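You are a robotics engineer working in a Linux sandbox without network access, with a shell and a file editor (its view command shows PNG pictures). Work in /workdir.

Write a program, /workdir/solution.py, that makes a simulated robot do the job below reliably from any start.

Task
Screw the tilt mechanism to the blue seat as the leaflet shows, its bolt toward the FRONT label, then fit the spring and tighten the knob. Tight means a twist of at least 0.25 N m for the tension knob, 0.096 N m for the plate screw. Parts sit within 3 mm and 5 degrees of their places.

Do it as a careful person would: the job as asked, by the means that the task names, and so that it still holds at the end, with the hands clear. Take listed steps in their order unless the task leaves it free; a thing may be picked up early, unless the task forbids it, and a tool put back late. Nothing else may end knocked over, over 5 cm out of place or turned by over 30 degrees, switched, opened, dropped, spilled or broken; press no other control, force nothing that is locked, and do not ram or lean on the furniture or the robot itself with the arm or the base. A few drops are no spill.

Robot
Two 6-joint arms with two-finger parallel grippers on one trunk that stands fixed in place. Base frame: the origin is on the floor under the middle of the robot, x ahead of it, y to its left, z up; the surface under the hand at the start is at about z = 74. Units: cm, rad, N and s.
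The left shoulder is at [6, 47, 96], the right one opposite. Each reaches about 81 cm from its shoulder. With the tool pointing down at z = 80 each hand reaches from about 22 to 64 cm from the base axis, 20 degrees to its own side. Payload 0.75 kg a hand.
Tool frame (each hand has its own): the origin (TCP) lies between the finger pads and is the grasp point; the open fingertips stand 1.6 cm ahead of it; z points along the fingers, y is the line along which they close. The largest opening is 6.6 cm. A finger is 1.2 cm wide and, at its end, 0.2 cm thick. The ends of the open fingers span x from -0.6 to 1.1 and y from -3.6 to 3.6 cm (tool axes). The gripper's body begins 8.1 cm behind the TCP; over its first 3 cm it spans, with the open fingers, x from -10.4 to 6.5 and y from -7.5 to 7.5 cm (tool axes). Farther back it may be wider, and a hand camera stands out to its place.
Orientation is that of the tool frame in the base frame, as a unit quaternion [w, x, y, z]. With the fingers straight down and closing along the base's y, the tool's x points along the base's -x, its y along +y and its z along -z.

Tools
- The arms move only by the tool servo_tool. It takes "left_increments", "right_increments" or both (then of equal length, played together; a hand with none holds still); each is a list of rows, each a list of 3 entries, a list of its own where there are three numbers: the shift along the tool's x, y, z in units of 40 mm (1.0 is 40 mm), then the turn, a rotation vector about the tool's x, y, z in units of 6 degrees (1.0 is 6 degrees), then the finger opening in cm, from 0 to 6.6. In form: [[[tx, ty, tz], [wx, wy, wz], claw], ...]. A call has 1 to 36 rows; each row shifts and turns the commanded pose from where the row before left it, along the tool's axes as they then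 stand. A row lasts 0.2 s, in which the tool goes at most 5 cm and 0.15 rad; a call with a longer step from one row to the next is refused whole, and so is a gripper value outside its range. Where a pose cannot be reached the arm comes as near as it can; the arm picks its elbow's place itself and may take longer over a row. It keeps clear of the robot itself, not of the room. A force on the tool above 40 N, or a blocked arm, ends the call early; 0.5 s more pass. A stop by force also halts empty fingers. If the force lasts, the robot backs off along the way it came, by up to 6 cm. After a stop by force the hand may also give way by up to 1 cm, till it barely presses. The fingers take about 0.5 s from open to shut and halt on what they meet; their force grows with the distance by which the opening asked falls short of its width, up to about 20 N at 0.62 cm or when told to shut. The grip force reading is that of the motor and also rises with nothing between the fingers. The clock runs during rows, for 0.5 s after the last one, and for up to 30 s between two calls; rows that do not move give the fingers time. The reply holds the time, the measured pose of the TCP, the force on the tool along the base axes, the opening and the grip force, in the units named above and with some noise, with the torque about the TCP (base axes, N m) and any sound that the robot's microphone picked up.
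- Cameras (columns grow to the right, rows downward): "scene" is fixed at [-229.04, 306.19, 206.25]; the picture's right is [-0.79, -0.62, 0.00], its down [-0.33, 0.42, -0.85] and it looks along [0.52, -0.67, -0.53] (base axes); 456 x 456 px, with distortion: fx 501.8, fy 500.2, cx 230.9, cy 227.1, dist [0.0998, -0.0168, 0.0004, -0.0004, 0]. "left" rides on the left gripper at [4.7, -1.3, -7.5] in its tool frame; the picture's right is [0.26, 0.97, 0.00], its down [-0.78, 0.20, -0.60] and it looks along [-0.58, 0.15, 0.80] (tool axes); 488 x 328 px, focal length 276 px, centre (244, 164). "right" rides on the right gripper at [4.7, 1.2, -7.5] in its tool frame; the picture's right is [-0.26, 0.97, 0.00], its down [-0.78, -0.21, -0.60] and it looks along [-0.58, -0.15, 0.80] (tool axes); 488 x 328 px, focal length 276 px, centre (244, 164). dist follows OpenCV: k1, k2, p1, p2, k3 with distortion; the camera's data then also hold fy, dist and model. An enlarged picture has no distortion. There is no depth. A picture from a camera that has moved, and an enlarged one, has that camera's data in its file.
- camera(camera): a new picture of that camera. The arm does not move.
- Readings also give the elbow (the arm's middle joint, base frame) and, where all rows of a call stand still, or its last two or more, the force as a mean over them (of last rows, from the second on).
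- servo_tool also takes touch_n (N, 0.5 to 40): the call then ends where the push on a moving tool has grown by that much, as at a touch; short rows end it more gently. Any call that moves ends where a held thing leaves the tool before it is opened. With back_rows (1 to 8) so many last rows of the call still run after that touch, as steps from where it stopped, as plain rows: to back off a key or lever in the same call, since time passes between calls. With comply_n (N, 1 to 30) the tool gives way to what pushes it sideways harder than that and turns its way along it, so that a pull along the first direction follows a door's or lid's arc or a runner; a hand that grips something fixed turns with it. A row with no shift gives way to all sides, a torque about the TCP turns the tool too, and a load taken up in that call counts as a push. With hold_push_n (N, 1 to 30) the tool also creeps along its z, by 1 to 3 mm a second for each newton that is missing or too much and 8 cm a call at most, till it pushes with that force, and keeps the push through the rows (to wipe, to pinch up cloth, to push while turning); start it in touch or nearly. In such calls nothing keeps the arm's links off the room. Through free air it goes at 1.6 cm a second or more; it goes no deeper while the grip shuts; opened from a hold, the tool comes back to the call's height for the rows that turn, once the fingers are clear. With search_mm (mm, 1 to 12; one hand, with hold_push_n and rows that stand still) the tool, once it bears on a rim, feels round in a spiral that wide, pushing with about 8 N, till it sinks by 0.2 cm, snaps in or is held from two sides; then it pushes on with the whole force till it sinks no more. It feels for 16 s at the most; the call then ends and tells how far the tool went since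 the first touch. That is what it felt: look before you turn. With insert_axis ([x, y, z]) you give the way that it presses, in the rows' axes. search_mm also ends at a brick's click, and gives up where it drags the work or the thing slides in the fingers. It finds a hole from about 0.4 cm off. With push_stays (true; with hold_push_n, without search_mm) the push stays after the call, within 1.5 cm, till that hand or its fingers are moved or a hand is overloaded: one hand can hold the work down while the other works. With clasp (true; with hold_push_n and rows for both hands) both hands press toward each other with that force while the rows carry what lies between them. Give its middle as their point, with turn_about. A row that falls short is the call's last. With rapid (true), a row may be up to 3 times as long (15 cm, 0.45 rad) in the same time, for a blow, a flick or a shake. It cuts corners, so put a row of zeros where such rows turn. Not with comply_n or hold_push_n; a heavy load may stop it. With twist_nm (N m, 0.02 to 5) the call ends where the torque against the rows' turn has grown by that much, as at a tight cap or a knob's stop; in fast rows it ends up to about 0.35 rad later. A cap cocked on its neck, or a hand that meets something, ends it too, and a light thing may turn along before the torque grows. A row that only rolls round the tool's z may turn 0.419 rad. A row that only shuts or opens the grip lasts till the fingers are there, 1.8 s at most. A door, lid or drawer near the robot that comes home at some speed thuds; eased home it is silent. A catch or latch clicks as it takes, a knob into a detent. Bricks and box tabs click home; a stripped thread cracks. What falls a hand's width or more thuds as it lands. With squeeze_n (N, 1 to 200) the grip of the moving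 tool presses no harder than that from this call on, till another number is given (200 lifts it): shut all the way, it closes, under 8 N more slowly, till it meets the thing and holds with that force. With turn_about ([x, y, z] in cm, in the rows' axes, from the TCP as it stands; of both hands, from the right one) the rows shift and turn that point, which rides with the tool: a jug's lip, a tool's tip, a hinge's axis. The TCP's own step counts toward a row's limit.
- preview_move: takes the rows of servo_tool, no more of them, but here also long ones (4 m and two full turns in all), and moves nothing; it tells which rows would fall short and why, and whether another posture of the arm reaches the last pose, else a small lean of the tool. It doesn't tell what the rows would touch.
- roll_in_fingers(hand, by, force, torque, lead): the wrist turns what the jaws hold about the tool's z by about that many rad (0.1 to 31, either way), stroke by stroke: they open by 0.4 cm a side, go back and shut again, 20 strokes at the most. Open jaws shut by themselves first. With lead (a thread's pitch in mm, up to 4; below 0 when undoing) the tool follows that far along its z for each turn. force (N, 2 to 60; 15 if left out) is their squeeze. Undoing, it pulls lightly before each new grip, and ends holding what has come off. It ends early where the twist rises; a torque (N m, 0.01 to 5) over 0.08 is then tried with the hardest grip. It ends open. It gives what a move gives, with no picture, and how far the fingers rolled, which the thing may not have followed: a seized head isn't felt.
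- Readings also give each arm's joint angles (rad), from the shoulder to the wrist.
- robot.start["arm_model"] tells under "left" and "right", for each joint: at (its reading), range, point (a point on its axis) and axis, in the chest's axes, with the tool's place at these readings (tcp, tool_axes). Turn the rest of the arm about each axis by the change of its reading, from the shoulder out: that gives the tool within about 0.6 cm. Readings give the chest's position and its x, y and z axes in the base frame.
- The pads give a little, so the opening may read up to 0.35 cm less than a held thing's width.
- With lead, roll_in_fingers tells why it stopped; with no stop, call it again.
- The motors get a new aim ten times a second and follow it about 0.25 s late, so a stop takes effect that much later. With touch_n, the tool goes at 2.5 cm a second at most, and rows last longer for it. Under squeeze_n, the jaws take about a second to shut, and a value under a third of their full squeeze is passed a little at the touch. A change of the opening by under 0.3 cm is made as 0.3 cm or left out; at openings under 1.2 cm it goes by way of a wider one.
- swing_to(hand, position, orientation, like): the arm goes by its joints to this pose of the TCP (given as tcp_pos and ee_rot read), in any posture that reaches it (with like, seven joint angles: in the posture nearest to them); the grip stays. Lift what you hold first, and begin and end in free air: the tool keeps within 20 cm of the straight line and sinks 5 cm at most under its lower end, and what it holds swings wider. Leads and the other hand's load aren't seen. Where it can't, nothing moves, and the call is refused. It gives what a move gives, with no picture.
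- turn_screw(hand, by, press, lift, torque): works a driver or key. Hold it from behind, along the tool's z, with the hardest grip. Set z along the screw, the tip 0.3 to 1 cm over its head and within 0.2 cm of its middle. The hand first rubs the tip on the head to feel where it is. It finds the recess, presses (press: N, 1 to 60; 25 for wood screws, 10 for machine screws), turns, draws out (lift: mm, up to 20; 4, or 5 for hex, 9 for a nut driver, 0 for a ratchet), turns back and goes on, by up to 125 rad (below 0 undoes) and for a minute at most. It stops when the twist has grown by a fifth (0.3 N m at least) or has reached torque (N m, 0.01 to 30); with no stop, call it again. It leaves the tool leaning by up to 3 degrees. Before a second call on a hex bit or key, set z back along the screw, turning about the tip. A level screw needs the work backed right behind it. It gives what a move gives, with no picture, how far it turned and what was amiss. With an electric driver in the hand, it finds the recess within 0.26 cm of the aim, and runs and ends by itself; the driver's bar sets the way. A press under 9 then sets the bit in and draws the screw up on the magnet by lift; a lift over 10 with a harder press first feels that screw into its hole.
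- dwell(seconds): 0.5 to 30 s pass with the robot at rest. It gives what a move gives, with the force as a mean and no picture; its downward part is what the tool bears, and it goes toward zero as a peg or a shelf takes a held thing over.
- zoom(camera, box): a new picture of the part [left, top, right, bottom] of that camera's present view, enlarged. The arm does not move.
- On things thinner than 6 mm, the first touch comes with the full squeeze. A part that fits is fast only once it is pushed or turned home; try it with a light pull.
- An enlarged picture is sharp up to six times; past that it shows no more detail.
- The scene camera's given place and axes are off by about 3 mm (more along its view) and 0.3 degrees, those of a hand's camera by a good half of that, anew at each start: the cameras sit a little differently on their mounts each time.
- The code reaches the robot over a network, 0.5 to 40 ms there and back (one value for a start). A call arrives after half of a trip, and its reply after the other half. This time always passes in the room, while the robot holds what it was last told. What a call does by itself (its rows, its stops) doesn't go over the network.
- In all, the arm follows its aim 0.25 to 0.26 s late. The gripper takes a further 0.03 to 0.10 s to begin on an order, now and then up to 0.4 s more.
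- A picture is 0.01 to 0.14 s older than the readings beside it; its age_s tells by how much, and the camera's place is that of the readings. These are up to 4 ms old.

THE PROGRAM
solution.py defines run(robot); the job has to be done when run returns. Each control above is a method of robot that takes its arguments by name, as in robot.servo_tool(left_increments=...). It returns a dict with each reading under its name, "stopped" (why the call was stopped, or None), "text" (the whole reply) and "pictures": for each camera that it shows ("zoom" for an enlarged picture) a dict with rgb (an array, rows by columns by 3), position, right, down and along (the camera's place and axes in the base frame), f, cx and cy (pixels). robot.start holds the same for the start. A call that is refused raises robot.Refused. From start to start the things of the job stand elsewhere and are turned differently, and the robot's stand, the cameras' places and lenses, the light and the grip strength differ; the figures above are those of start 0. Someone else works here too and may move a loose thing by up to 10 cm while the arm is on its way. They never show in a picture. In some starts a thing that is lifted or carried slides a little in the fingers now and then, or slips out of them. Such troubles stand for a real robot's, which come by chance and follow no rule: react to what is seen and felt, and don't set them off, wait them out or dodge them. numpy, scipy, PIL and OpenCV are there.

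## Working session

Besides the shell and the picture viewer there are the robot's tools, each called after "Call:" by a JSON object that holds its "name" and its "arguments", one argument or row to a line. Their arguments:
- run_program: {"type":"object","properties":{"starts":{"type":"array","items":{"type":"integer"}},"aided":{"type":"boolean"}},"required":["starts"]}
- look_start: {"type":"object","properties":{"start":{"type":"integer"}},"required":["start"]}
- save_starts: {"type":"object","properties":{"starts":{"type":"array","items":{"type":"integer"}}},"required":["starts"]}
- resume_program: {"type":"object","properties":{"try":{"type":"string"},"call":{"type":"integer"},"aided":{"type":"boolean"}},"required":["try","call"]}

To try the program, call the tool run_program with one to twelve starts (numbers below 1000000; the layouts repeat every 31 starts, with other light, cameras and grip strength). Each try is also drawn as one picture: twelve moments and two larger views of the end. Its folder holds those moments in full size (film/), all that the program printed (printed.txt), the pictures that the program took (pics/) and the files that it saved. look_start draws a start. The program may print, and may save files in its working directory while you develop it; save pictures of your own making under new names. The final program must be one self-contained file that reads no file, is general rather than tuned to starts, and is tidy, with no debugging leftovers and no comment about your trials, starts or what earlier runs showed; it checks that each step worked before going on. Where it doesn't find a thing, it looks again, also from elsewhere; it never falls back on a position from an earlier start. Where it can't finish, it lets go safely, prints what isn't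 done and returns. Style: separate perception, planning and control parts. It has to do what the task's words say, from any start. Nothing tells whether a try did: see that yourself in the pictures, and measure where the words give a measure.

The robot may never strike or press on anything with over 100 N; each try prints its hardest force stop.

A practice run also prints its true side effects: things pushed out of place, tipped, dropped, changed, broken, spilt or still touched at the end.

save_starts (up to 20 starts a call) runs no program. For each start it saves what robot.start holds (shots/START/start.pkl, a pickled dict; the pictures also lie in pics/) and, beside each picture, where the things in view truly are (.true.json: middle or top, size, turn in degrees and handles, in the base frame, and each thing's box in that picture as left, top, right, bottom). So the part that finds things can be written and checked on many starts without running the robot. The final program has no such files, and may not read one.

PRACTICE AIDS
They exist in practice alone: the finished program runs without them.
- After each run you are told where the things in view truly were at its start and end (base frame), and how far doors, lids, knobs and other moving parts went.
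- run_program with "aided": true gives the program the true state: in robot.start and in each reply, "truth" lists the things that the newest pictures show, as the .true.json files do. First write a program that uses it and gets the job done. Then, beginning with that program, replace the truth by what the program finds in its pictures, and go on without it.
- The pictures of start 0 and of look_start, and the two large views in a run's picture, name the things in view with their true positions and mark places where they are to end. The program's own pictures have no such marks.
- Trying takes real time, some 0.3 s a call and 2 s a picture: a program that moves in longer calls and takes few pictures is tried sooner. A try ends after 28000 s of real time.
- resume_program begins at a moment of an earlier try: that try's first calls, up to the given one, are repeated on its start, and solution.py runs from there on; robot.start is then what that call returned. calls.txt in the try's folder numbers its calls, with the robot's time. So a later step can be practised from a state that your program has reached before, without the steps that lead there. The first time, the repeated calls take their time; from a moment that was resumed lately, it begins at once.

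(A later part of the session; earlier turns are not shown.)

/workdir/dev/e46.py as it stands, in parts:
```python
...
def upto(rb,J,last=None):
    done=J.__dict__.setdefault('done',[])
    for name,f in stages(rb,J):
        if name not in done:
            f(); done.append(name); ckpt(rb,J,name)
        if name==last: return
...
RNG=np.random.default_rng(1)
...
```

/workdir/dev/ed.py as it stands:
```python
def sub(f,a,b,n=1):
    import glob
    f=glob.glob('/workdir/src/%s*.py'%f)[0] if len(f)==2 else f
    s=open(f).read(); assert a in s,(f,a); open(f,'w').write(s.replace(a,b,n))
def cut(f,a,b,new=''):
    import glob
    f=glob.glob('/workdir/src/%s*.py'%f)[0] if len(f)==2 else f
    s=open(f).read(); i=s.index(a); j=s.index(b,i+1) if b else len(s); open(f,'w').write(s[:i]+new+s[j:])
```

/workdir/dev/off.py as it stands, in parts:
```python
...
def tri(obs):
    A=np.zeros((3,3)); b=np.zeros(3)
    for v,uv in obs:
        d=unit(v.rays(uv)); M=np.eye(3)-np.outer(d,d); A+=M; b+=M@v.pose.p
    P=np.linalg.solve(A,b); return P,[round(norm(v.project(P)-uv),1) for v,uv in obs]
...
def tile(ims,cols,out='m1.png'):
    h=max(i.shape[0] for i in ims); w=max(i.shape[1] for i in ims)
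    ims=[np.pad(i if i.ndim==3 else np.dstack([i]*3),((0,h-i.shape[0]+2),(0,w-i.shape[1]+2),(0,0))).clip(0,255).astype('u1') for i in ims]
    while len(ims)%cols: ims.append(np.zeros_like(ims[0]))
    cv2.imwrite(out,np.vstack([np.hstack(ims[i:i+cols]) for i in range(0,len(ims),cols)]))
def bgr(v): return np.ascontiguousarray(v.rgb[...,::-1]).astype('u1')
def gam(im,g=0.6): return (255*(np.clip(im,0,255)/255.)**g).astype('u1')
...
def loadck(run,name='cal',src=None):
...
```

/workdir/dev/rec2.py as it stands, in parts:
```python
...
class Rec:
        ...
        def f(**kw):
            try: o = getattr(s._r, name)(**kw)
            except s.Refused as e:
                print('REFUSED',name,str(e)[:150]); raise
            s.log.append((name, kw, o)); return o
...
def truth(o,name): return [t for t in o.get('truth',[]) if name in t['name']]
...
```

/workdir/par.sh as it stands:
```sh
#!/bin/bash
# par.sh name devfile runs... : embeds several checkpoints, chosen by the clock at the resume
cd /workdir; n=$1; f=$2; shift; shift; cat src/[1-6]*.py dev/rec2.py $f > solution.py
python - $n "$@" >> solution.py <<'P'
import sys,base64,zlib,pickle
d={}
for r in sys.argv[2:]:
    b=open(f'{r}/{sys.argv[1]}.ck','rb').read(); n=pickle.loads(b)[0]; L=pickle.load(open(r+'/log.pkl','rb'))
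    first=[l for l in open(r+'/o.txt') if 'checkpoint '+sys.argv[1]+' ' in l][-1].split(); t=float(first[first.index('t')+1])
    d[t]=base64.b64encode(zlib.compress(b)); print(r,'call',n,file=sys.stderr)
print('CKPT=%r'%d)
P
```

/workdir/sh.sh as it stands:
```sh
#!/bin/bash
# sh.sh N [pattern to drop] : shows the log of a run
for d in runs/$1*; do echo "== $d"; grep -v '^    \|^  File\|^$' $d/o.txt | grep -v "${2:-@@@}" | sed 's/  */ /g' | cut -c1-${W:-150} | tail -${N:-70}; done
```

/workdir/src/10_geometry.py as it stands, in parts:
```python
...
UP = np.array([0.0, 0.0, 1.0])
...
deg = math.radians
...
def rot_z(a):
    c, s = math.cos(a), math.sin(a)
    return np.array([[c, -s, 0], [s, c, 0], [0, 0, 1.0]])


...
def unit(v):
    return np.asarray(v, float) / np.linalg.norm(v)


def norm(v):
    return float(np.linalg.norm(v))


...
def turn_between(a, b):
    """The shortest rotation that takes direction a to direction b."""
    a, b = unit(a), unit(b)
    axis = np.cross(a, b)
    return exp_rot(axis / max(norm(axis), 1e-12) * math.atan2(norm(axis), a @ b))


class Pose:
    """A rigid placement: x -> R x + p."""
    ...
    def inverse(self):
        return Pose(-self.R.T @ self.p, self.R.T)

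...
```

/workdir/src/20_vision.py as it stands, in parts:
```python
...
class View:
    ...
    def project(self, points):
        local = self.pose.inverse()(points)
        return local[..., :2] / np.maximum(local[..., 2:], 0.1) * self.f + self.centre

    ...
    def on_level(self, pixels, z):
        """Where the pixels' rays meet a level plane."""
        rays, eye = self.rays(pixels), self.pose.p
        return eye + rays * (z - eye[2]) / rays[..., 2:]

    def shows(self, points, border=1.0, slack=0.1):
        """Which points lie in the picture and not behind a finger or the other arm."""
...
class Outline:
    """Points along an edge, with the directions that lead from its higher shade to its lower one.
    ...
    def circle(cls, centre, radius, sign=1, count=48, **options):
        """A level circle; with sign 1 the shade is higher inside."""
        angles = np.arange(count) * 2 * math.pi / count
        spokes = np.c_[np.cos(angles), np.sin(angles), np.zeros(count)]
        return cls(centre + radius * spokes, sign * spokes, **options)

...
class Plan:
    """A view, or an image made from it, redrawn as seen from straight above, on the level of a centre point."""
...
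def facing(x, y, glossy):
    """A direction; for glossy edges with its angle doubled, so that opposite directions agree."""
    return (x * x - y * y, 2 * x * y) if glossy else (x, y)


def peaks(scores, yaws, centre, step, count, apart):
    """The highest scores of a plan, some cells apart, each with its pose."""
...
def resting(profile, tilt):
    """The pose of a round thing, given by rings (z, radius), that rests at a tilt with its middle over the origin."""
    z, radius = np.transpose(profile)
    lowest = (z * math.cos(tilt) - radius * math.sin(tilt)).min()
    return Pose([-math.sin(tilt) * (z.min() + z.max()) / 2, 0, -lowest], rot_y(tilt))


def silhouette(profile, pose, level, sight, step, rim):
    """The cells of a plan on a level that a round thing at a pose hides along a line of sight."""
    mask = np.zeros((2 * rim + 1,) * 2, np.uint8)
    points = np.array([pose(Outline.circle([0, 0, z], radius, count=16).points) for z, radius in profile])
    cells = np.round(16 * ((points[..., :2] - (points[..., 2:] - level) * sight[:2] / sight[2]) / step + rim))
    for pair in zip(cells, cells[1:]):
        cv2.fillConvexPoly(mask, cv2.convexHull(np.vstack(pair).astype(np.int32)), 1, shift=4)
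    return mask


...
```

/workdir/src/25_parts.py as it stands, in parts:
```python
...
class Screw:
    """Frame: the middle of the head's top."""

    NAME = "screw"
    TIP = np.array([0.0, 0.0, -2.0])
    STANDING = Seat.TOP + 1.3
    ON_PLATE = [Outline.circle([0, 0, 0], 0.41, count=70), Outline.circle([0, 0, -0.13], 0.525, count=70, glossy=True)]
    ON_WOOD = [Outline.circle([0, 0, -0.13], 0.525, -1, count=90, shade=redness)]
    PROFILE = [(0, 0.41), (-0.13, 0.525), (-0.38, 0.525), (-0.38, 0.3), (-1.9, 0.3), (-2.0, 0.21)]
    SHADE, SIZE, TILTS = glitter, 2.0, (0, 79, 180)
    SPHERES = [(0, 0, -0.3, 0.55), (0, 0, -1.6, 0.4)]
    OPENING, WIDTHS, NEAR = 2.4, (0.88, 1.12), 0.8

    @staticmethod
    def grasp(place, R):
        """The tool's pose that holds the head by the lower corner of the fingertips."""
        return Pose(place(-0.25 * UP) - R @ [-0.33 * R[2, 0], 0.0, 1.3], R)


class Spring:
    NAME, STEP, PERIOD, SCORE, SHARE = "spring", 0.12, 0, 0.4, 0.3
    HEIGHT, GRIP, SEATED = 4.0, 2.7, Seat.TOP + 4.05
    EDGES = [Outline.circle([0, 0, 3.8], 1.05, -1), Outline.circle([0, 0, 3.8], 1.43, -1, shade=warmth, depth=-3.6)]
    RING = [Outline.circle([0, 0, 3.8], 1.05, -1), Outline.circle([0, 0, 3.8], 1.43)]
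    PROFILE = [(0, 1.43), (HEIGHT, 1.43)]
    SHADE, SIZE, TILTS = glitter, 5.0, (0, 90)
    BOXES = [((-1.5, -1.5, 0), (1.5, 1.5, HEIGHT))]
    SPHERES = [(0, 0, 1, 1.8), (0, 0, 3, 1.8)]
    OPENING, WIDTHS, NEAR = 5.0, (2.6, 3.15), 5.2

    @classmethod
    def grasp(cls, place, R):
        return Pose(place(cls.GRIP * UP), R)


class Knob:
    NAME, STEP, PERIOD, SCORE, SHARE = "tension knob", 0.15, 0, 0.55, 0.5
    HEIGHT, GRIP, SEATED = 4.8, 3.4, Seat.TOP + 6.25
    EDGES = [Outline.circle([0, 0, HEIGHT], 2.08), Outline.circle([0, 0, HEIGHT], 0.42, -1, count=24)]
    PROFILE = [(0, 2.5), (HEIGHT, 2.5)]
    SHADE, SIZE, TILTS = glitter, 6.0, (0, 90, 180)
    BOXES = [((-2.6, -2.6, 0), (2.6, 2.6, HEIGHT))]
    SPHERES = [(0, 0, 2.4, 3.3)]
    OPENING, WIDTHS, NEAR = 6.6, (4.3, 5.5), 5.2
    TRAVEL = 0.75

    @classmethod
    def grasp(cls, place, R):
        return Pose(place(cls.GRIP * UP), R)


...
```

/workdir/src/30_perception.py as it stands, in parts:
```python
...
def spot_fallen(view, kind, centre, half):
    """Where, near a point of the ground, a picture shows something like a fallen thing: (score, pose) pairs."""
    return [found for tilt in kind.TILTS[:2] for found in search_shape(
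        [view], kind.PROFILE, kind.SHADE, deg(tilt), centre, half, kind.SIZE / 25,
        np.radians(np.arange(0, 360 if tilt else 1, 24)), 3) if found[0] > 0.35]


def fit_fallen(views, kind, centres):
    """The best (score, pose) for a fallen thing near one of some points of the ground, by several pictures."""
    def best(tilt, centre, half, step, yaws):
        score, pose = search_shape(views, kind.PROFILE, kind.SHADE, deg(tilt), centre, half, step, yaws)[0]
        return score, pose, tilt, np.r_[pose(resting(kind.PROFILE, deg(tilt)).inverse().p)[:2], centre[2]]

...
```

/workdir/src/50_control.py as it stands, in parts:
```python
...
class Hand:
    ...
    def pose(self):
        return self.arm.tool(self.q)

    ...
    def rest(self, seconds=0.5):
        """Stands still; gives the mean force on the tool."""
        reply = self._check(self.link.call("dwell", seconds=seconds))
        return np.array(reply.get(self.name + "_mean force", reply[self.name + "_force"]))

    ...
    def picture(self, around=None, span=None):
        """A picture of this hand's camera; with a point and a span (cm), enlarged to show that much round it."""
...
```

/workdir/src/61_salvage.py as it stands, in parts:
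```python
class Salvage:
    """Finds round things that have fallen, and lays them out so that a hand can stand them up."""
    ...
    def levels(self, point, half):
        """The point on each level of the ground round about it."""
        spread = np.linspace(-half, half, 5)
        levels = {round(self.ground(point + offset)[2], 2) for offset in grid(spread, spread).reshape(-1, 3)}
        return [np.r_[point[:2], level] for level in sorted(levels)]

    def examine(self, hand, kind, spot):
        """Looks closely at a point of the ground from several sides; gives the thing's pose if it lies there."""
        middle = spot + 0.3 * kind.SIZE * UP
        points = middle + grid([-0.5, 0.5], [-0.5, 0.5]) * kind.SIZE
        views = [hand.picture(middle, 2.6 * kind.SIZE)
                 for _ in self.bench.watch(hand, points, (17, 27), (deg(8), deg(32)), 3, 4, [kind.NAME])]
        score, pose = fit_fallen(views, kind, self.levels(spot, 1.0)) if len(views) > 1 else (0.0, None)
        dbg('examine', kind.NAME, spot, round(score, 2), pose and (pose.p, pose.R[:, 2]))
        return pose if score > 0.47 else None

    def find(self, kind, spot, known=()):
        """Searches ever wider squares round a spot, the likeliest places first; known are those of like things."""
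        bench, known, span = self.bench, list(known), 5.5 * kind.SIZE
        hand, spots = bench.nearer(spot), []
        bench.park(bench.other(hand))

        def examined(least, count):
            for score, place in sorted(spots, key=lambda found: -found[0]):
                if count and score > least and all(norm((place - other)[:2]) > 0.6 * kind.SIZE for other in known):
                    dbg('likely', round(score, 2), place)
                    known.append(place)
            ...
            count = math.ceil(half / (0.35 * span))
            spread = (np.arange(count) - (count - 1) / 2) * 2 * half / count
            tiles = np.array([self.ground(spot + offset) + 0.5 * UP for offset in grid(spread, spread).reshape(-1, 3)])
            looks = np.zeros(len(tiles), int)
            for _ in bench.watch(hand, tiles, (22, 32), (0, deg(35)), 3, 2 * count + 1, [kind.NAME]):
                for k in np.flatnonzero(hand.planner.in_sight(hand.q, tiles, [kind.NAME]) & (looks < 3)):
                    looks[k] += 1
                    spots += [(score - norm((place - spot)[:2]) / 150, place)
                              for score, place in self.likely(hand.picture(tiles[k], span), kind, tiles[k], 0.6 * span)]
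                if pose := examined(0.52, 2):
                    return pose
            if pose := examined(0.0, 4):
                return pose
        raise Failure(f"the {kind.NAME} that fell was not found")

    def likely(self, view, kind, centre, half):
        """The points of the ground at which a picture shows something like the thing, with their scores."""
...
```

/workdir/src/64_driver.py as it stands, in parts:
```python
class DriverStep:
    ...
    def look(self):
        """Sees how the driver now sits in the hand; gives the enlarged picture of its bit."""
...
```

View /workdir/m1.png

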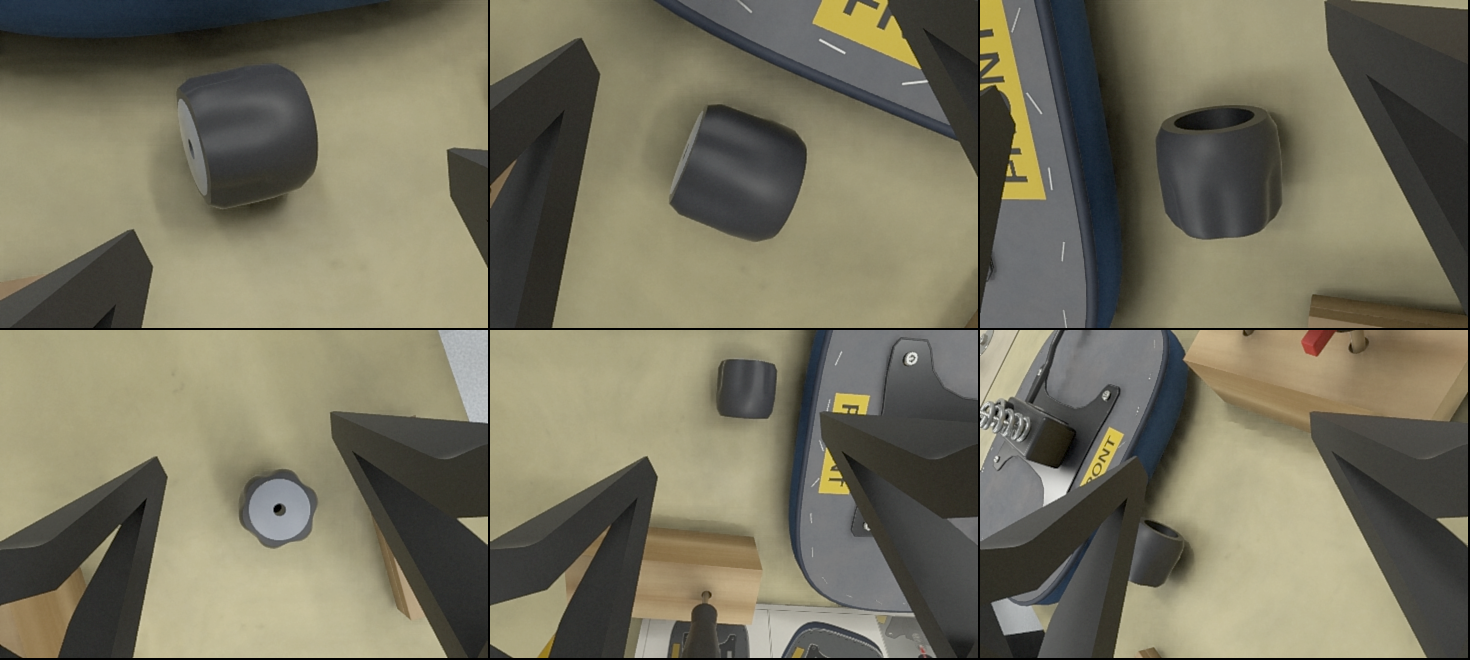

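```bash
cd /workdir && cat > t69.py <<'E'
exec(open('dev/off.py').read())
J,V,L=loadck('runs/085_start42','driver','runs/079_start42')
t=truth(V[884].reply,'knob')[0]; print(t)
vs=[V[i] for i in (875,879,884)]
def rings(P,prof): return [P(Outline.circle([0,0,z],r,count=60).points) for z,r in prof]
# manual: disc centre in view 875, 879; cavity centre in 884
top,e=tri([(V[875],(192,148)),(V[879],(195,153))]); print(top,e)
c=np.array(t['centre']); c[:2]+=[0,0]
foot=V[884].on_level(np.array([233.,119]),76.7); print(foot,norm(top-foot))
ax=unit((top-foot)*[1,1,0]); mid=(top+foot)/2; mid[2]=76.7
P=Pose(mid-2.4*ax,turn_between(UP,ax))
prof=[(0,2.25),(0.6,2.55),(1.4,2.68),(3.0,2.65),(4.3,2.55),(4.8,2.4)]
ims=[]
for v in vs:
    im=cv2.resize(gam(bgr(v),0.6),None,fx=3,fy=3,interpolation=cv2.INTER_CUBIC)
    for k,r in enumerate(rings(P,prof+[(0,1.6),(4.8,2.08)])):
        for uv in v.project(r): cv2.circle(im,tuple((uv*3).astype(int).tolist()),1,(0,255,0) if k<6 else (0,0,255),-1)
    u=(v.project(mid)*3).astype(int); ims.append(im[u[1]-270:u[1]+270,u[0]-270:u[0]+270])
tile(ims,3)
E
python t69.py
```

```text
{'name': 'tension knob', 'centre': [38.5, -22.6, 76.7], 'size': [5.4, 5.4, 4.8], 'yaw': -90.0, 'tilt': 90, 'foot_top_z': [73.4, 80.0]}
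[ 35.541 -22.848  76.889] [0.7, 0.6]
[ 40.443 -22.874  76.7  ] 4.9060868129534265
```

View /workdir/m1.png

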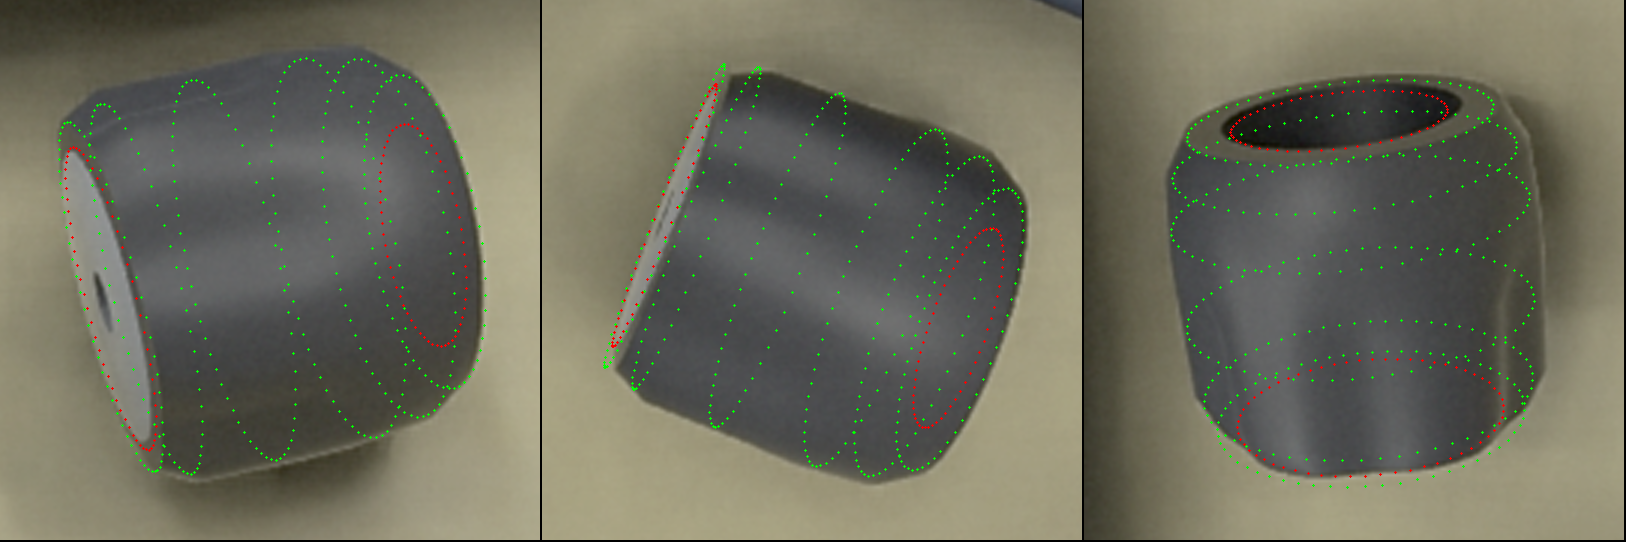

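```bash
cd /workdir && cat > /tmp/p.py <<'E'
exec(open('dev/ed.py').read())
cut('20','def silhouette(',None,'''def silhouette(rings, pose, eye, step, rim):
    """The cells of a plan round the origin that a round thing, given by rings (z, radius), hides from an eye."""
    mask = np.zeros((2 * rim + 1,) * 2, np.uint8)
    points = np.array([pose(Outline.circle([0, 0, z], radius, count=24).points) for z, radius in rings])
    sights = points - eye
    cells = np.round(16 * ((points[..., :2] - points[..., 2:] * sights[..., :2] / sights[..., 2:]) / step + rim))
    for pair in zip(cells, cells[1:]):
        cv2.fillConvexPoly(mask, cv2.convexHull(np.vstack(pair).astype(np.int32)), 1, shift=4)
    return mask


def correlate(image, kernel):
    rim = len(kernel) // 2
    return cv2.filter2D(np.float32(image), -1, np.float32(kernel))[rim:-rim, rim:-rim]


class Patch:
    """The look of a round thing within which a shade is high."""

    def __init__(self, profile, shade):
        self.profile = profile
        self.shade = shade

    def maps(self, view, centre, half, step):
        plan = Plan(view, centre, half, step, self.shade(view.rgb))
        return np.where(plan.seen, plan.image, 0.3)

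    def scores(self, image, pose, eye, step, rim):
        z, radius = np.transpose(self.profile)
        longer = [(z.min() - 0.4 * np.ptp(z), radius.min()), (z.max() + 0.4 * np.ptp(z), radius.min())]
        inside, line = (silhouette(rings, pose, eye, step, rim) for rings in (self.profile, longer))
        around = cv2.dilate(inside, cv2.getStructuringElement(cv2.MORPH_ELLIPSE, (2 * round(0.55 * radius.max() / step) + 1,) * 2))
        within, beside, beyond = (correlate(image, mask / max(mask.sum(), 8)) for mask in (inside, around - inside, line > around))
        return within - np.maximum(beside, 0.7 * beyond)


class Contour:
    """The look of a dark round thing with a disc on each end: (z, radius, 1 if lighter or -1 if darker)."""

    def __init__(self, profile, discs):
        self.profile = profile
        self.discs = discs

    @staticmethod
    def maps(view, centre, half, step):
        plan = Plan(view, centre, half, step)
        slopes = plan.slopes(brightness)
        return [*slopes, *facing(*slopes, True), plan.seen]

    def scores(self, maps, pose, eye, step, rim):
        image = -np.float32(silhouette(self.profile, pose, eye, step, rim))
        for z, radius, shade in self.discs:
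            if (pose.inverse()(eye)[2] - z) * (1 if z > 0 else -1) > 0:
                image += shade * np.float32(silhouette([(z, radius)] * 2, pose, eye, step, rim))
        x, y = (-cv2.Sobel(cv2.GaussianBlur(image, (0, 0), 0.6), -1, *order) for order in ((1, 0), (0, 1)))
        size = np.hypot(x, y) + 1e-6
        kernels = [0.4 * x, 0.4 * y, *(0.6 * part / size for part in facing(x, y, True)), size]
        *parts, shown = (correlate(one, kernel) for one, kernel in zip(maps, kernels))
        return sum(parts) / np.maximum(shown, 0.8 * size.sum())


def search_shape(views, look, tilt, centre, half, step, yaws, count=1):
    """The places round a point of the ground where a thing of some look seems to rest at a tilt: (score, pose) pairs."""
    rest, (z, radius) = resting(look.profile, tilt), np.transpose(look.profile)
    lift = rest([0, 0, np.average(z, weights=radius ** 2)])[2] * UP
    rim = math.ceil((0.75 * np.ptp(z) + 1.6 * radius.max()) / step)
    maps = [look.maps(view, centre + lift, half + rim * step, step) for view in views]
    best = turn = None
    for yaw in yaws:
        score = np.mean([look.scores(own, Pose(-lift, rot_z(yaw)) @ rest, view.pose.p - centre - lift, step, rim)
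                         for view, own in zip(views, maps)], axis=0)
        turn = np.full(score.shape, yaw) if best is None else np.where(score > best, yaw, turn)
        best = score if best is None else np.maximum(best, score)
    return [(score, pose @ rest) for score, pose in peaks(best, turn, centre, step, count, round(0.7 * np.ptp(z) / step))]
''')
sub('25','SHADE, SIZE, TILTS = glitter, 2.0, (0, 79, 180)','LOOK, SIZE, TILTS = Patch(PROFILE, glitter), 2.0, (0, 79, 180)')
sub('25','SHADE, SIZE, TILTS = glitter, 5.0, (0, 90)','LOOK, SIZE, TILTS = Patch(PROFILE, glitter), 5.0, (0, 90)')
sub('25','''    PROFILE = [(0, 2.5), (HEIGHT, 2.5)]
    SHADE, SIZE, TILTS = glitter, 6.0, (0, 90, 180)''','''    PROFILE = [(0, 2.25), (0.8, 2.68), (4.2, 2.65), (HEIGHT, 2.35)]
    LOOK, SIZE, TILTS = Contour(PROFILE, [(0, 1.72, -1), (HEIGHT, 2.08, 1)]), 6.0, (0, 90, 180)''')
sub('30','[view], kind.PROFILE, kind.SHADE, deg(tilt)','[view], kind.LOOK, deg(tilt)')
sub('30','search_shape(views, kind.PROFILE, kind.SHADE, deg(tilt)','search_shape(views, kind.LOOK, deg(tilt)')
sub('61','list(known), 5.5 * kind.SIZE','list(known), 9 + kind.SIZE')
sub('61','self.likely(hand.picture(tiles[k], span), kind, tiles[k], 0.6 * span)]','self.likely(hand.picture(tiles[k], 0.7 * span + 2 * kind.SIZE), kind, tiles[k], 0.6 * span)]')
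E
python /tmp/p.py; cat > t70.py <<'E'
exec(open('dev/off.py').read())
J,V,L=loadck('runs/085_start42','driver','runs/079_start42'); S=Salvage(J)
ids=sorted(V)
def last(i,n=3): return [V[j] for j in ids if j<=i][-n:]
for i,spot in ((884,[37.976,-22.908,74.]),(884,[40.5,-20.9,74.]),(803,[44.216,-13.308,79.8]),(813,[47.576,-16.428,79.8]),(872,[41.576,-16.668,79.8]),(841,[55.736,-34.428,81.]),(949,[42.456,4.612,79.8]),(984,[18.589,-22.188,74.]),(760,[36.8,-38,74.])):
    t=time.time(); s,p=fit_fallen(last(i),Knob,S.levels(np.array(spot),1.0)); print(i,round(s,2),p.p,p.R[:,2],'%.1fs'%(time.time()-t))
for i in [j for j in ids if 776<j<791 or 842<j<862]:
    v=V[i]
    for c in ([43,-19,74.],[34,-25,74.],[43,-8,79.8]):
        c=np.array(c); t=time.time()
        if v.shows(c[None])[0]: print(i,c.round(1),[(round(s,2),p.round(1).tolist()) for s,p in sorted(S.likely(v,Knob,c,9),key=lambda f:-f[0])[:4]],'%.1fs'%(time.time()-t))
t=time.time(); s,p=fit_fallen(last(702),Spring,S.levels(np.array([44.086,-21.294,74.]),1.0)); print(round(s,2),p.p,p.R[:,2],'%.1fs'%(time.time()-t))
E
python t70.py; python t67.py 2>&1 | grep -v fallen | head -8
```

```text
      fallen ['0/74.0:0.38', '90/74.0:0.75', '180/74.0:0.35']
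884 0.74 [ 40.376 -22.822  76.68 ] [-1.  0.  0.] 2.0s
      fallen ['0/74.0:0.38', '90/74.0:0.67', '180/74.0:0.35']
884 0.75 [ 40.414 -22.786  76.68 ] [-1.  0.  0.] 1.9s
      fallen ['0/79.8:0.11', '90/79.8:0.23', '180/79.8:0.17']
803 0.14 [ 39.688 -15.418  82.48 ] [ 0.208 -0.978  0.   ] 2.0s
      fallen ['0/79.8:0.10', '90/79.8:0.16', '180/79.8:0.09']
813 0.15 [ 49.889 -14.112  82.48 ] [-0.999  0.035  0.   ] 2.0s
      fallen ['0/74.0:0.15', '0/79.8:0.14', '90/74.0:0.31', '90/79.8:0.14', '180/74.0:0.10', '180/79.8:0.12']
872 0.26 [ 38.488 -17.355  76.68 ] [-0.035 -0.999  0.   ] 2.9s
      fallen ['0/81.0:0.16', '90/81.0:0.23', '180/81.0:0.18']
841 0.17 [ 51.107 -36.228  83.68 ] [1. 0. 0.] 2.0s
      fallen ['0/80.1:0.27', '0/83.8:0.14', '90/80.1:0.26', '90/83.8:0.21', '180/80.1:0.27', '180/83.8:0.15']
949 0.29 [42.627  3.069 80.08 ] [0. 0. 1.] 2.0s
      fallen ['0/74.0:0.09', '90/74.0:0.19', '180/74.0:0.11']
984 0.14 [ 16.875 -25.874  76.68 ] [-1.  0.  0.] 2.0s
      fallen ['0/74.0:0.76', '90/74.0:0.60', '180/74.0:0.52']
760 0.72 [ 36.543 -38.343  74.   ] [0. 0. 1.] 1.1s
781 [ 43. -19.  74.] [(0.78, [37.8, -23.1, 74.0]), (0.47, [37.7, -23.3, 74.0]), (0.39, [49.2, -15.8, 79.8]), (0.36, [36.0, -10.6, 79.8])] 0.4s
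781 [ 34. -25.  74.] [(0.84, [38.1, -22.9, 74.0]), (0.51, [38.3, -23.1, 74.0])] 0.5s
785 [ 43. -19.  74.] [(0.77, [38.0, -22.9, 74.0]), (0.53, [38.0, -22.6, 74.0]), (0.42, [39.4, -18.0, 79.8])] 0.4s
785 [ 34. -25.  74.] [(0.7, [38.0, -22.8, 74.0]), (0.54, [38.6, -21.9, 74.0]), (0.51, [40.0, -18.0, 79.8])] 0.5s
785 [43.  -8.  79.8] [(0.45, [44.7, -8.5, 79.8]), (0.44, [45.9, -7.3, 83.8]), (0.38, [38.2, -9.5, 79.8]), (0.37, [39.9, -17.2, 79.8])] 0.4s
790 [ 43. -19.  74.] [(0.64, [43.1, -10.4, 79.8]), (0.51, [38.7, -23.8, 74.0]), (0.44, [43.0, -10.4, 79.8])] 0.4s
790 [ 34. -25.  74.] [(0.5, [38.1, -24.2, 74.0]), (0.36, [40.5, -26.7, 74.0]), (0.35, [39.0, -25.0, 74.0])] 0.5s
790 [43.  -8.  79.8] [(0.65, [42.0, -9.7, 79.8]), (0.47, [43.5, -12.8, 79.8]), (0.46, [42.3, -8.2, 79.8])] 0.4s
844 [ 43. -19.  74.] [(0.86, [37.8, -22.8, 74.0]), (0.47, [37.7, -23.1, 74.0]), (0.36, [38.2, -19.5, 74.0])] 0.4s
844 [ 34. -25.  74.] [(0.83, [38.4, -22.8, 74.0]), (0.49, [38.1, -22.8, 74.0]), (0.35, [38.1, -19.5, 74.0])] 0.5s
845 [ 43. -19.  74.] [(0.86, [37.8, -22.8, 74.0]), (0.46, [37.7, -23.1, 74.0]), (0.36, [38.2, -19.5, 74.0])] 0.4s
845 [ 34. -25.  74.] [(0.83, [38.4, -22.8, 74.0]), (0.49, [38.1, -22.8, 74.0]), (0.35, [38.1, -19.5, 74.0])] 0.5s
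846 [ 43. -19.  74.] [(0.85, [37.8, -22.8, 74.0]), (0.47, [37.7, -23.1, 74.0]), (0.36, [38.2, -19.5, 74.0])] 0.4s
846 [ 34. -25.  74.] [(0.82, [38.4, -22.8, 74.0]), (0.49, [38.1, -22.8, 74.0]), (0.35, [38.1, -19.5, 74.0])] 0.5s
847 [ 43. -19.  74.] [(0.85, [37.8, -22.8, 74.0]), (0.46, [37.7, -23.3, 74.0]), (0.36, [38.2, -19.5, 74.0])] 0.4s
847 [ 34. -25.  74.] [(0.82, [38.4, -22.8, 74.0]), (0.49, [38.1, -22.8, 74.0])] 0.5s
851 [ 43. -19.  74.] [(0.64, [40.8, -10.6, 79.8]), (0.47, [41.1, -9.9, 79.8]), (0.42, [38.0, -23.3, 74.0])] 0.4s
851 [43.  -8.  79.8] [(0.57, [41.3, -9.7, 79.8]), (0.44, [41.6, -9.0, 79.8])] 0.3s
852 [ 43. -19.  74.] [(0.64, [40.8, -10.6, 79.8]), (0.47, [41.1, -9.9, 79.8]), (0.42, [38.0, -23.3, 74.0])] 0.4s
852 [43.  -8.  79.8] [(0.57, [41.3, -9.7, 79.8]), (0.44, [41.6, -9.2, 79.8])] 0.3s
853 [ 43. -19.  74.] [(0.65, [40.8, -10.6, 79.8]), (0.45, [41.1, -9.9, 79.8]), (0.42, [38.0, -23.3, 74.0])] 0.4s
853 [43.  -8.  79.8] [(0.57, [41.3, -9.7, 79.8]), (0.44, [41.6, -9.0, 79.8])] 0.3s
854 [ 43. -19.  74.] [(0.65, [40.8, -10.6, 79.8]), (0.47, [41.1, -9.9, 79.8]), (0.42, [38.0, -23.3, 74.0])] 0.4s
854 [43.  -8.  79.8] [(0.57, [41.3, -9.7, 79.8]), (0.44, [41.6, -9.2, 79.8])] 0.3s
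858 [ 43. -19.  74.] [(0.74, [37.9, -23.1, 74.0]), (0.48, [38.0, -23.1, 74.0]), (0.4, [38.2, -10.6, 79.8]), (0.39, [51.9, -16.1, 79.8])] 0.4s
858 [ 34. -25.  74.] [(0.78, [38.1, -22.8, 74.0]), (0.55, [38.6, -23.1, 74.0]), (0.37, [41.2, -16.6, 74.0])] 0.5s
859 [ 43. -19.  74.] [(0.75, [37.9, -23.1, 74.0]), (0.48, [38.0, -23.1, 74.0]), (0.41, [38.2, -10.6, 79.8]), (0.39, [51.9, -16.1, 79.8])] 0.4s
859 [ 34. -25.  74.] [(0.78, [38.1, -23.0, 74.0]), (0.55, [38.6, -23.1, 74.0]), (0.37, [41.2, -16.6, 74.0])] 0.5s
860 [ 43. -19.  74.] [(0.75, [37.9, -23.1, 74.0]), (0.48, [38.0, -23.1, 74.0]), (0.4, [38.2, -10.6, 79.8]), (0.39, [51.9, -16.1, 79.8])] 0.4s
860 [ 34. -25.  74.] [(0.78, [38.1, -23.0, 74.0]), (0.55, [38.6, -23.1, 74.0]), (0.37, [41.0, -16.6, 74.0])] 0.5s
861 [ 43. -19.  74.] [(0.75, [37.9, -23.1, 74.0]), (0.49, [38.0, -23.3, 74.0]), (0.41, [38.2, -10.6, 79.8]), (0.39, [51.9, -16.1, 79.8])] 0.4s
861 [ 34. -25.  74.] [(0.78, [37.8, -23.0, 74.0]), (0.55, [38.6, -23.1, 74.0]), (0.38, [41.0, -16.6, 74.0])] 0.5s
      fallen ['0/74.0:0.45', '90/74.0:0.73']
0.73 [ 44.295 -23.354  75.43 ] [-0.105  0.995  0.   ] 1.0s
225 0.71 [ 33.986 -21.2    76.   ] [0. 0. 1.] 0.7s
302 0.31 [ 38.05  -12.563  80.457] [-0.939  0.287  0.191] 1.8s
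328 0.37 [ 41.276 -12.813  80.457] [-0.939  0.287  0.191] 1.7s
373 0.35 [ 31.385 -26.277  74.657] [-0.832 -0.52   0.191] 1.2s
403 0.26 [38.317 -1.577 80.737] [-0.254 -0.948  0.191] 1.8s
506 0.6 [ 34.99  -18.495  74.657] [0.928 0.32  0.191] 1.7s
288 [ 32.1 -18.6  74. ] [(0.59, [34.1, -18.7, 74.0]), (0.49, [32.9, -19.0, 79.8]), (0.45, [33.3, -19.1, 74.0]), (0.41, [32.5, -19.1, 79.8])] 0.6s
289 [ 36.2 -18.6  79.8] [(0.57, [34.1, -18.7, 74.0]), (0.5, [34.1, -12.8, 79.8]), (0.46, [33.0, -18.9, 79.8]), (0.44, [35.2, -12.9, 79.8])] 0.4s
```

```bash
cd /workdir && cat > /tmp/p.py <<'E'
exec(open('dev/ed.py').read())
sub('20','''    """The look of a round thing within which a shade is high."""
''','''    """The look of a round thing within which a shade is high."""

    SURE = 0.47
''')
sub('20','''(z, radius, 1 if lighter or -1 if darker)."""
''','''(z, radius, 1 if lighter or -1 if darker)."""

    SURE = 0.4
''')
sub('61','return pose if score > 0.47 else None','return pose if score > kind.LOOK.SURE else None')
E
python /tmp/p.py; cat dev/e44.py - > dev/e46.py <<'E'
DROPS=[]
def SLIP(h): return bool(DROPS and DROPS.pop())
def body(rb,J):
    global RNG; RNG=np.random.default_rng(int(rb.start['t']*10)+SEED)
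    DROPS[:]=[1,1]; upto(rb,J,'spring')
    DROPS[:]=[1,1]; upto(rb,J,'knob')
SEED=0
E
./par.sh driver dev/e46.py runs/079_start42 runs/079_start53 runs/079_start19
```

```text
runs/079_start42 call 650
runs/079_start53 call 537
runs/079_start19 call 1082
```

Call:
{"name": "resume_program", "arguments": {
  "try": "079_start42",
  "call": 650,
  "aided": true
}}

```text
start 42: the program ran to its end; ended at 1040 s after 303 calls; force stops 0; side effects: none; picture: runs/086_start42/film.png
truly, at the start (base frame, cm): blue typist seat middle [42.5, 0.9, 76.9], turned -89.0 degrees; tilt mechanism middle [42.6, 37.6, 78.9], turned -80.0 degrees; tension spring middle [42.8, -20.6, 76.0], turned -96.0 degrees; tension knob middle [37.2, -38.1, 76.4], turned -93.0 degrees; electric cross screwdriver middle [57.9, -33.7, 89.9], turned -93.0 degrees; screw block middle [28.0, -33.2, 75.0], turned -94.0 degrees; way bar (green end pushed in: it drives in; red: o middle [57.4, -33.7, 84.8], slid to 0.5 (shut -0.5, open 0.5); cross screwdriver middle [58.5, -25.4, 84.1], turned -93.0 degrees; tool block middle [58.2, -29.5, 77.5], turned -93.0 degrees
truly, at the end (base frame, cm): blue typist seat middle [42.5, 0.9, 76.9], turned -89.0 degrees; tilt mechanism middle [47.8, 0.9, 84.7], turned -89.0 degrees; tension knob middle [42.5, -4.7, 88.4], turned -135.0 degrees; plate screw middle [35.1, -9.7, 79.5], turned -164.0 degrees; plate screw middle [34.9, 11.3, 79.5], turned 111.0 degrees; plate screw middle [50.1, -9.5, 79.5], turned 60.0 degrees; plate screw middle [49.9, 11.5, 79.5], turned -167.0 degrees; cross screwdriver middle [58.4, -25.4, 84.1], turned -94.0 degrees; tool block middle [58.1, -29.5, 77.5], turned -94.0 degrees; leaflet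 middle [74.9, -12.3, 87.3], turned -92.0 degrees
truly, parts that move: way bar (green end pushed in: it drives in; red: o slides from -5 (shut) to 5 (open) mm: 5 at the start, 5 to 5 on the way, 5 at the end; electric cross screwdriver shaft turns from 0 (shut) to 360 (open) degrees: -9199.1 at the start, -9199.1 to -9199.1 on the way, -9199.1 at the end
```

Call:
{"name": "resume_program", "arguments": {
  "try": "079_start53",
  "call": 537,
  "aided": true
}}

```text
start 53: the program ran to its end; ended at 936 s after 326 calls; force stops 0; side effects: none; picture: runs/087_start53/film.png
truly, at the start (base frame, cm): blue typist seat middle [42.8, -1.5, 76.9], turned -96.0 degrees; tilt mechanism middle [48.8, 36.5, 78.9], turned -111.0 degrees; tension spring middle [32.2, -26.6, 76.0], turned -133.0 degrees; tension knob middle [33.2, -36.2, 76.4], turned -166.0 degrees; electric cross screwdriver middle [45.9, -40.2, 89.9], turned -122.0 degrees; way bar (green end pushed in: it drives in; red: o middle [45.5, -40.0, 84.8], slid to 0.5 (shut -0.5, open 0.5); tool block middle [48.2, -36.7, 77.5], turned -122.0 degrees
truly, at the end (base frame, cm): blue typist seat middle [42.8, -1.4, 76.9], turned -96.0 degrees; tilt mechanism middle [48.0, -2.0, 84.7], turned -96.0 degrees; tension spring middle [42.2, -6.9, 85.9], turned 8.0 degrees; tension knob middle [35.7, -24.0, 76.4], turned -8.0 degrees; plate screw middle [34.3, -11.1, 80.1], turned -88.0 degrees; plate screw middle [49.2, -12.6, 79.5], turned -162.0 degrees; screw block middle [24.7, -31.9, 75.0], turned -93.0 degrees; cross screwdriver middle [51.9, -34.1, 84.1], turned -127.0 degrees; tool block middle [49.2, -37.3, 77.5], turned -128.0 degrees
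truly, parts that move: way bar (green end pushed in: it drives in; red: o slides from -5 (shut) to 5 (open) mm: 5 at the start, 5 to 5 on the way, 5 at the end; electric cross screwdriver shaft turns from 0 (shut) to 360 (open) degrees: -12052 at the start, -12052 to -12052 on the way, -12052 at the end
Failure('the tension knob that fell is out of reach')
```

```bash
cd /workdir && N=40 W=200 ./sh.sh 086 'fallen\|likely\|travel'; N=40 W=200 ./sh.sh 087 'fallen\|likely\|travel'
```

```text
== runs/086_start42
#654 bolt 0.84 [-0.02 -0.12 0. ]
#667 stands 0.70
#673 gap 2.88 [-0.026 0.033 -0.119] (0, 0) [-0. 0. -1.]
#681 SLIPPED at [ 43.2 -18.5 92.9] 0.0 [('tension spri', [44.0, -19.1, 76.0], 0), ('plate screw', [35.1, -9.7, 79.5], 0), ('plate screw', [50.1, -9.5, 79.5], 0)]
#684 TROUBLE [ 43.163 -18.474 92.883]
#703 examine spring [ 43.663 -19.374 74. ] 0.72 (array([ 43.663, -19.445, 74. ]), array([0., 0., 1.]))
#712 gap 2.88 [ 0.034 0.101 -0.08 ] (15, 0) [ 0.04 0.256 -0.966]
#719 SLIPPED at [ 44.8 -20.4 93.6] 0.0 [('tension spri', [44.6, -21.5, 75.5], 90)]
#722 TROUBLE [ 44.817 -20.382 93.558]
#742 examine spring [ 44.117 -21.882 74. ] 0.77 (array([ 43.609, -23.773, 75.43 ]), array([0.326, 0.946, 0. ]))
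#755 gap 2.8 [ 0.212 -0.023 0.144] (48, 180) [ 0.218 0.633 -0.743]
#780 lowered [0.074 0.253 0.221]
#795 ring 0.78
#796 checkpoint spring call 796 t 857.8 cpu 14
#806 stands 0.95
#814 gap 5.21 [-0.039 0.029 -0.048] (0, 0) [-0. -0. -1.]
#821 SLIPPED at [ 45.5 -21.6 92.6] 0.0 [('tension knob', [45.7, -23.4, 76.4], 0)]
#824 TROUBLE [ 45.485 -21.555 92.554]
#840 examine tension knob [ 45.005 -23.955 74. ] 0.69 (array([ 45.262, -23.784, 74. ]), array([0., 0., 1.]))
#849 gap 4.2 [-0.173 0.121 -0.123] (0, 0) [ 0. 0. -1.]
#868 examine tension knob [ 46.942 -22.344 74. ] 0.74 (array([ 46.856, -22.429, 74. ]), array([0., 0., 1.]))
#877 gap 5.21 [-0.027 0.036 -0.138] (0, 0) [ 0. 0. -1.]
#885 SLIPPED at [ 45.1 -17.8 87.8] 0.0 [('tension knob', [45.7, -20.0, 76.4], 0)]
#888 TROUBLE [ 45.07 -17.82 87.814]
#907 examine tension knob [ 45.31 -20.22 74. ] 0.58 (array([ 45.31 , -20.305, 74. ]), array([0., 0., 1.]))
#916 gap 5.32 [-0.001 0.12 0.012] (0, 0) [ 0. 0. -1.]
#939 lowered [ 0.037 0.12 -0.007]
#952 knob 0.80 [-0.02 0.06 0.084]
#953 checkpoint knob call 953 t 1039.7 cpu 30
#953 real 297 s, 304 calls
== runs/087_start53
#540 bolt 0.77 [-0.04 0.02 0. ]
#550 stands 0.64
#556 gap 2.83 [ 0.072 0.013 -0.07 ] (0, 0) [-0. -0. -1.]
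#563 SLIPPED at [ 35.3 -23.6 83. ] 0.0 [('tension spri', [29.2, -26.5, 76.4], 53)]
#566 TROUBLE [ 35.302 -23.582 83.049]
#587 examine spring [ 29.602 -26.882 74. ] 0.56 (array([ 31.336, -26.403, 75.43 ]), array([-0.974, 0.225, 0. ]))
#587 lay out right [ 42.336 -26.403 74. ] 180 1.640076397799565
#594 gap 2.74 [-0.111 -0.047 -0.159] None [-0.133 -0.041 -0.99 ]
#601 SLIPPED at [ 36.6 -25.8 82. ] 0.0 [('tension spri', [33.7, -26.0, 75.5], 90), ('tension knob', [33.2, -36.2, 76.4], 0)]
#604 TROUBLE [ 36.595 -25.794 81.992]
#622 examine spring [ 34.095 -25.894 74. ] 0.77 (array([ 32.477, -27.212, 75.43 ]), array([0.809, 0.588, 0. ]))
#622 lay out right [ 43.477 -27.212 74. ] 180 1.6570454368627154
#629 gap 2.84 [-0.135 -0.081 -0.196] None [-0.138 -0.015 -0.99 ]
#665 examine spring [ 43.146 -27.378 74. ] 0.73 (array([ 41.29 , -27.309, 75.43 ]), array([ 0.999, -0.035, 0. ]))
#673 gap 2.81 [0.066 0.329 0.179] (48, 180) [ 0.669 -0.023 -0.743]
#698 lowered [0.06 0.099 0.119]
#711 ring 0.78
#712 checkpoint spring call 712 t 756.0 cpu 34
#725 stands 0.97
#731 gap 5.33 [ 0.072 -0.018 -0.039] (0, 0) [ 0. 0. -1.]
#738 SLIPPED at [ 38.8 -27.8 86.2] 0.0 [('tension knob', [34.4, -32.7, 76.7], 90)]
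#741 TROUBLE [ 38.783 -27.789 86.241]
#758 examine tension knob [ 34.736 -32.626 74. ] 0.81 (array([ 36.433, -31.015, 76.68 ]), array([-0.707, -0.707, 0. ]))
#767 gap 5.17 [-0.016 0.063 -0.045] (52, 0) [ 0.435 0.435 -0.788]
#775 SLIPPED at [ 43. -14.7 91.7] 0.0 []
#778 TROUBLE [ 43.032 -14.691 91.691]
#801 examine tension knob [ 47.827 -17.761 79.8 ] 0.2 (array([ 51.437, -20.545, 82.48 ]), array([-0.326, 0.946, 0. ]))
#812 examine tension knob [ 36.272 -11.6 79.8 ] 0.22 (array([38.359, -7.539, 82.76 ]), array([ 0.988, -0.156, 0. ]))
#834 examine tension knob [ 47.392 -27.222 74. ] 0.72 (array([ 49.505, -28.461, 76.68 ]), array([-0.809, 0.588, 0. ]))
#834 lay out right [31.73 -0.37 79.8 ] 180 2.245507228408335
#841 gap 5.26 [ 0.064 0.117 -0.037] None [ 0.497 -0.052 -0.866]
#849 TROUBLE [ 44.942 -24.815 83.251]
#863 examine tension knob [ 36.013 -24.345 74. ] 0.79 (array([ 36.099, -24.088, 78.8 ]), array([ 0., 0., -1.]))
#863 Traceback (most recent call last):
<run_path>.Failure: the tension knob that fell is out of reach
#863 real 385 s, 327 calls
```

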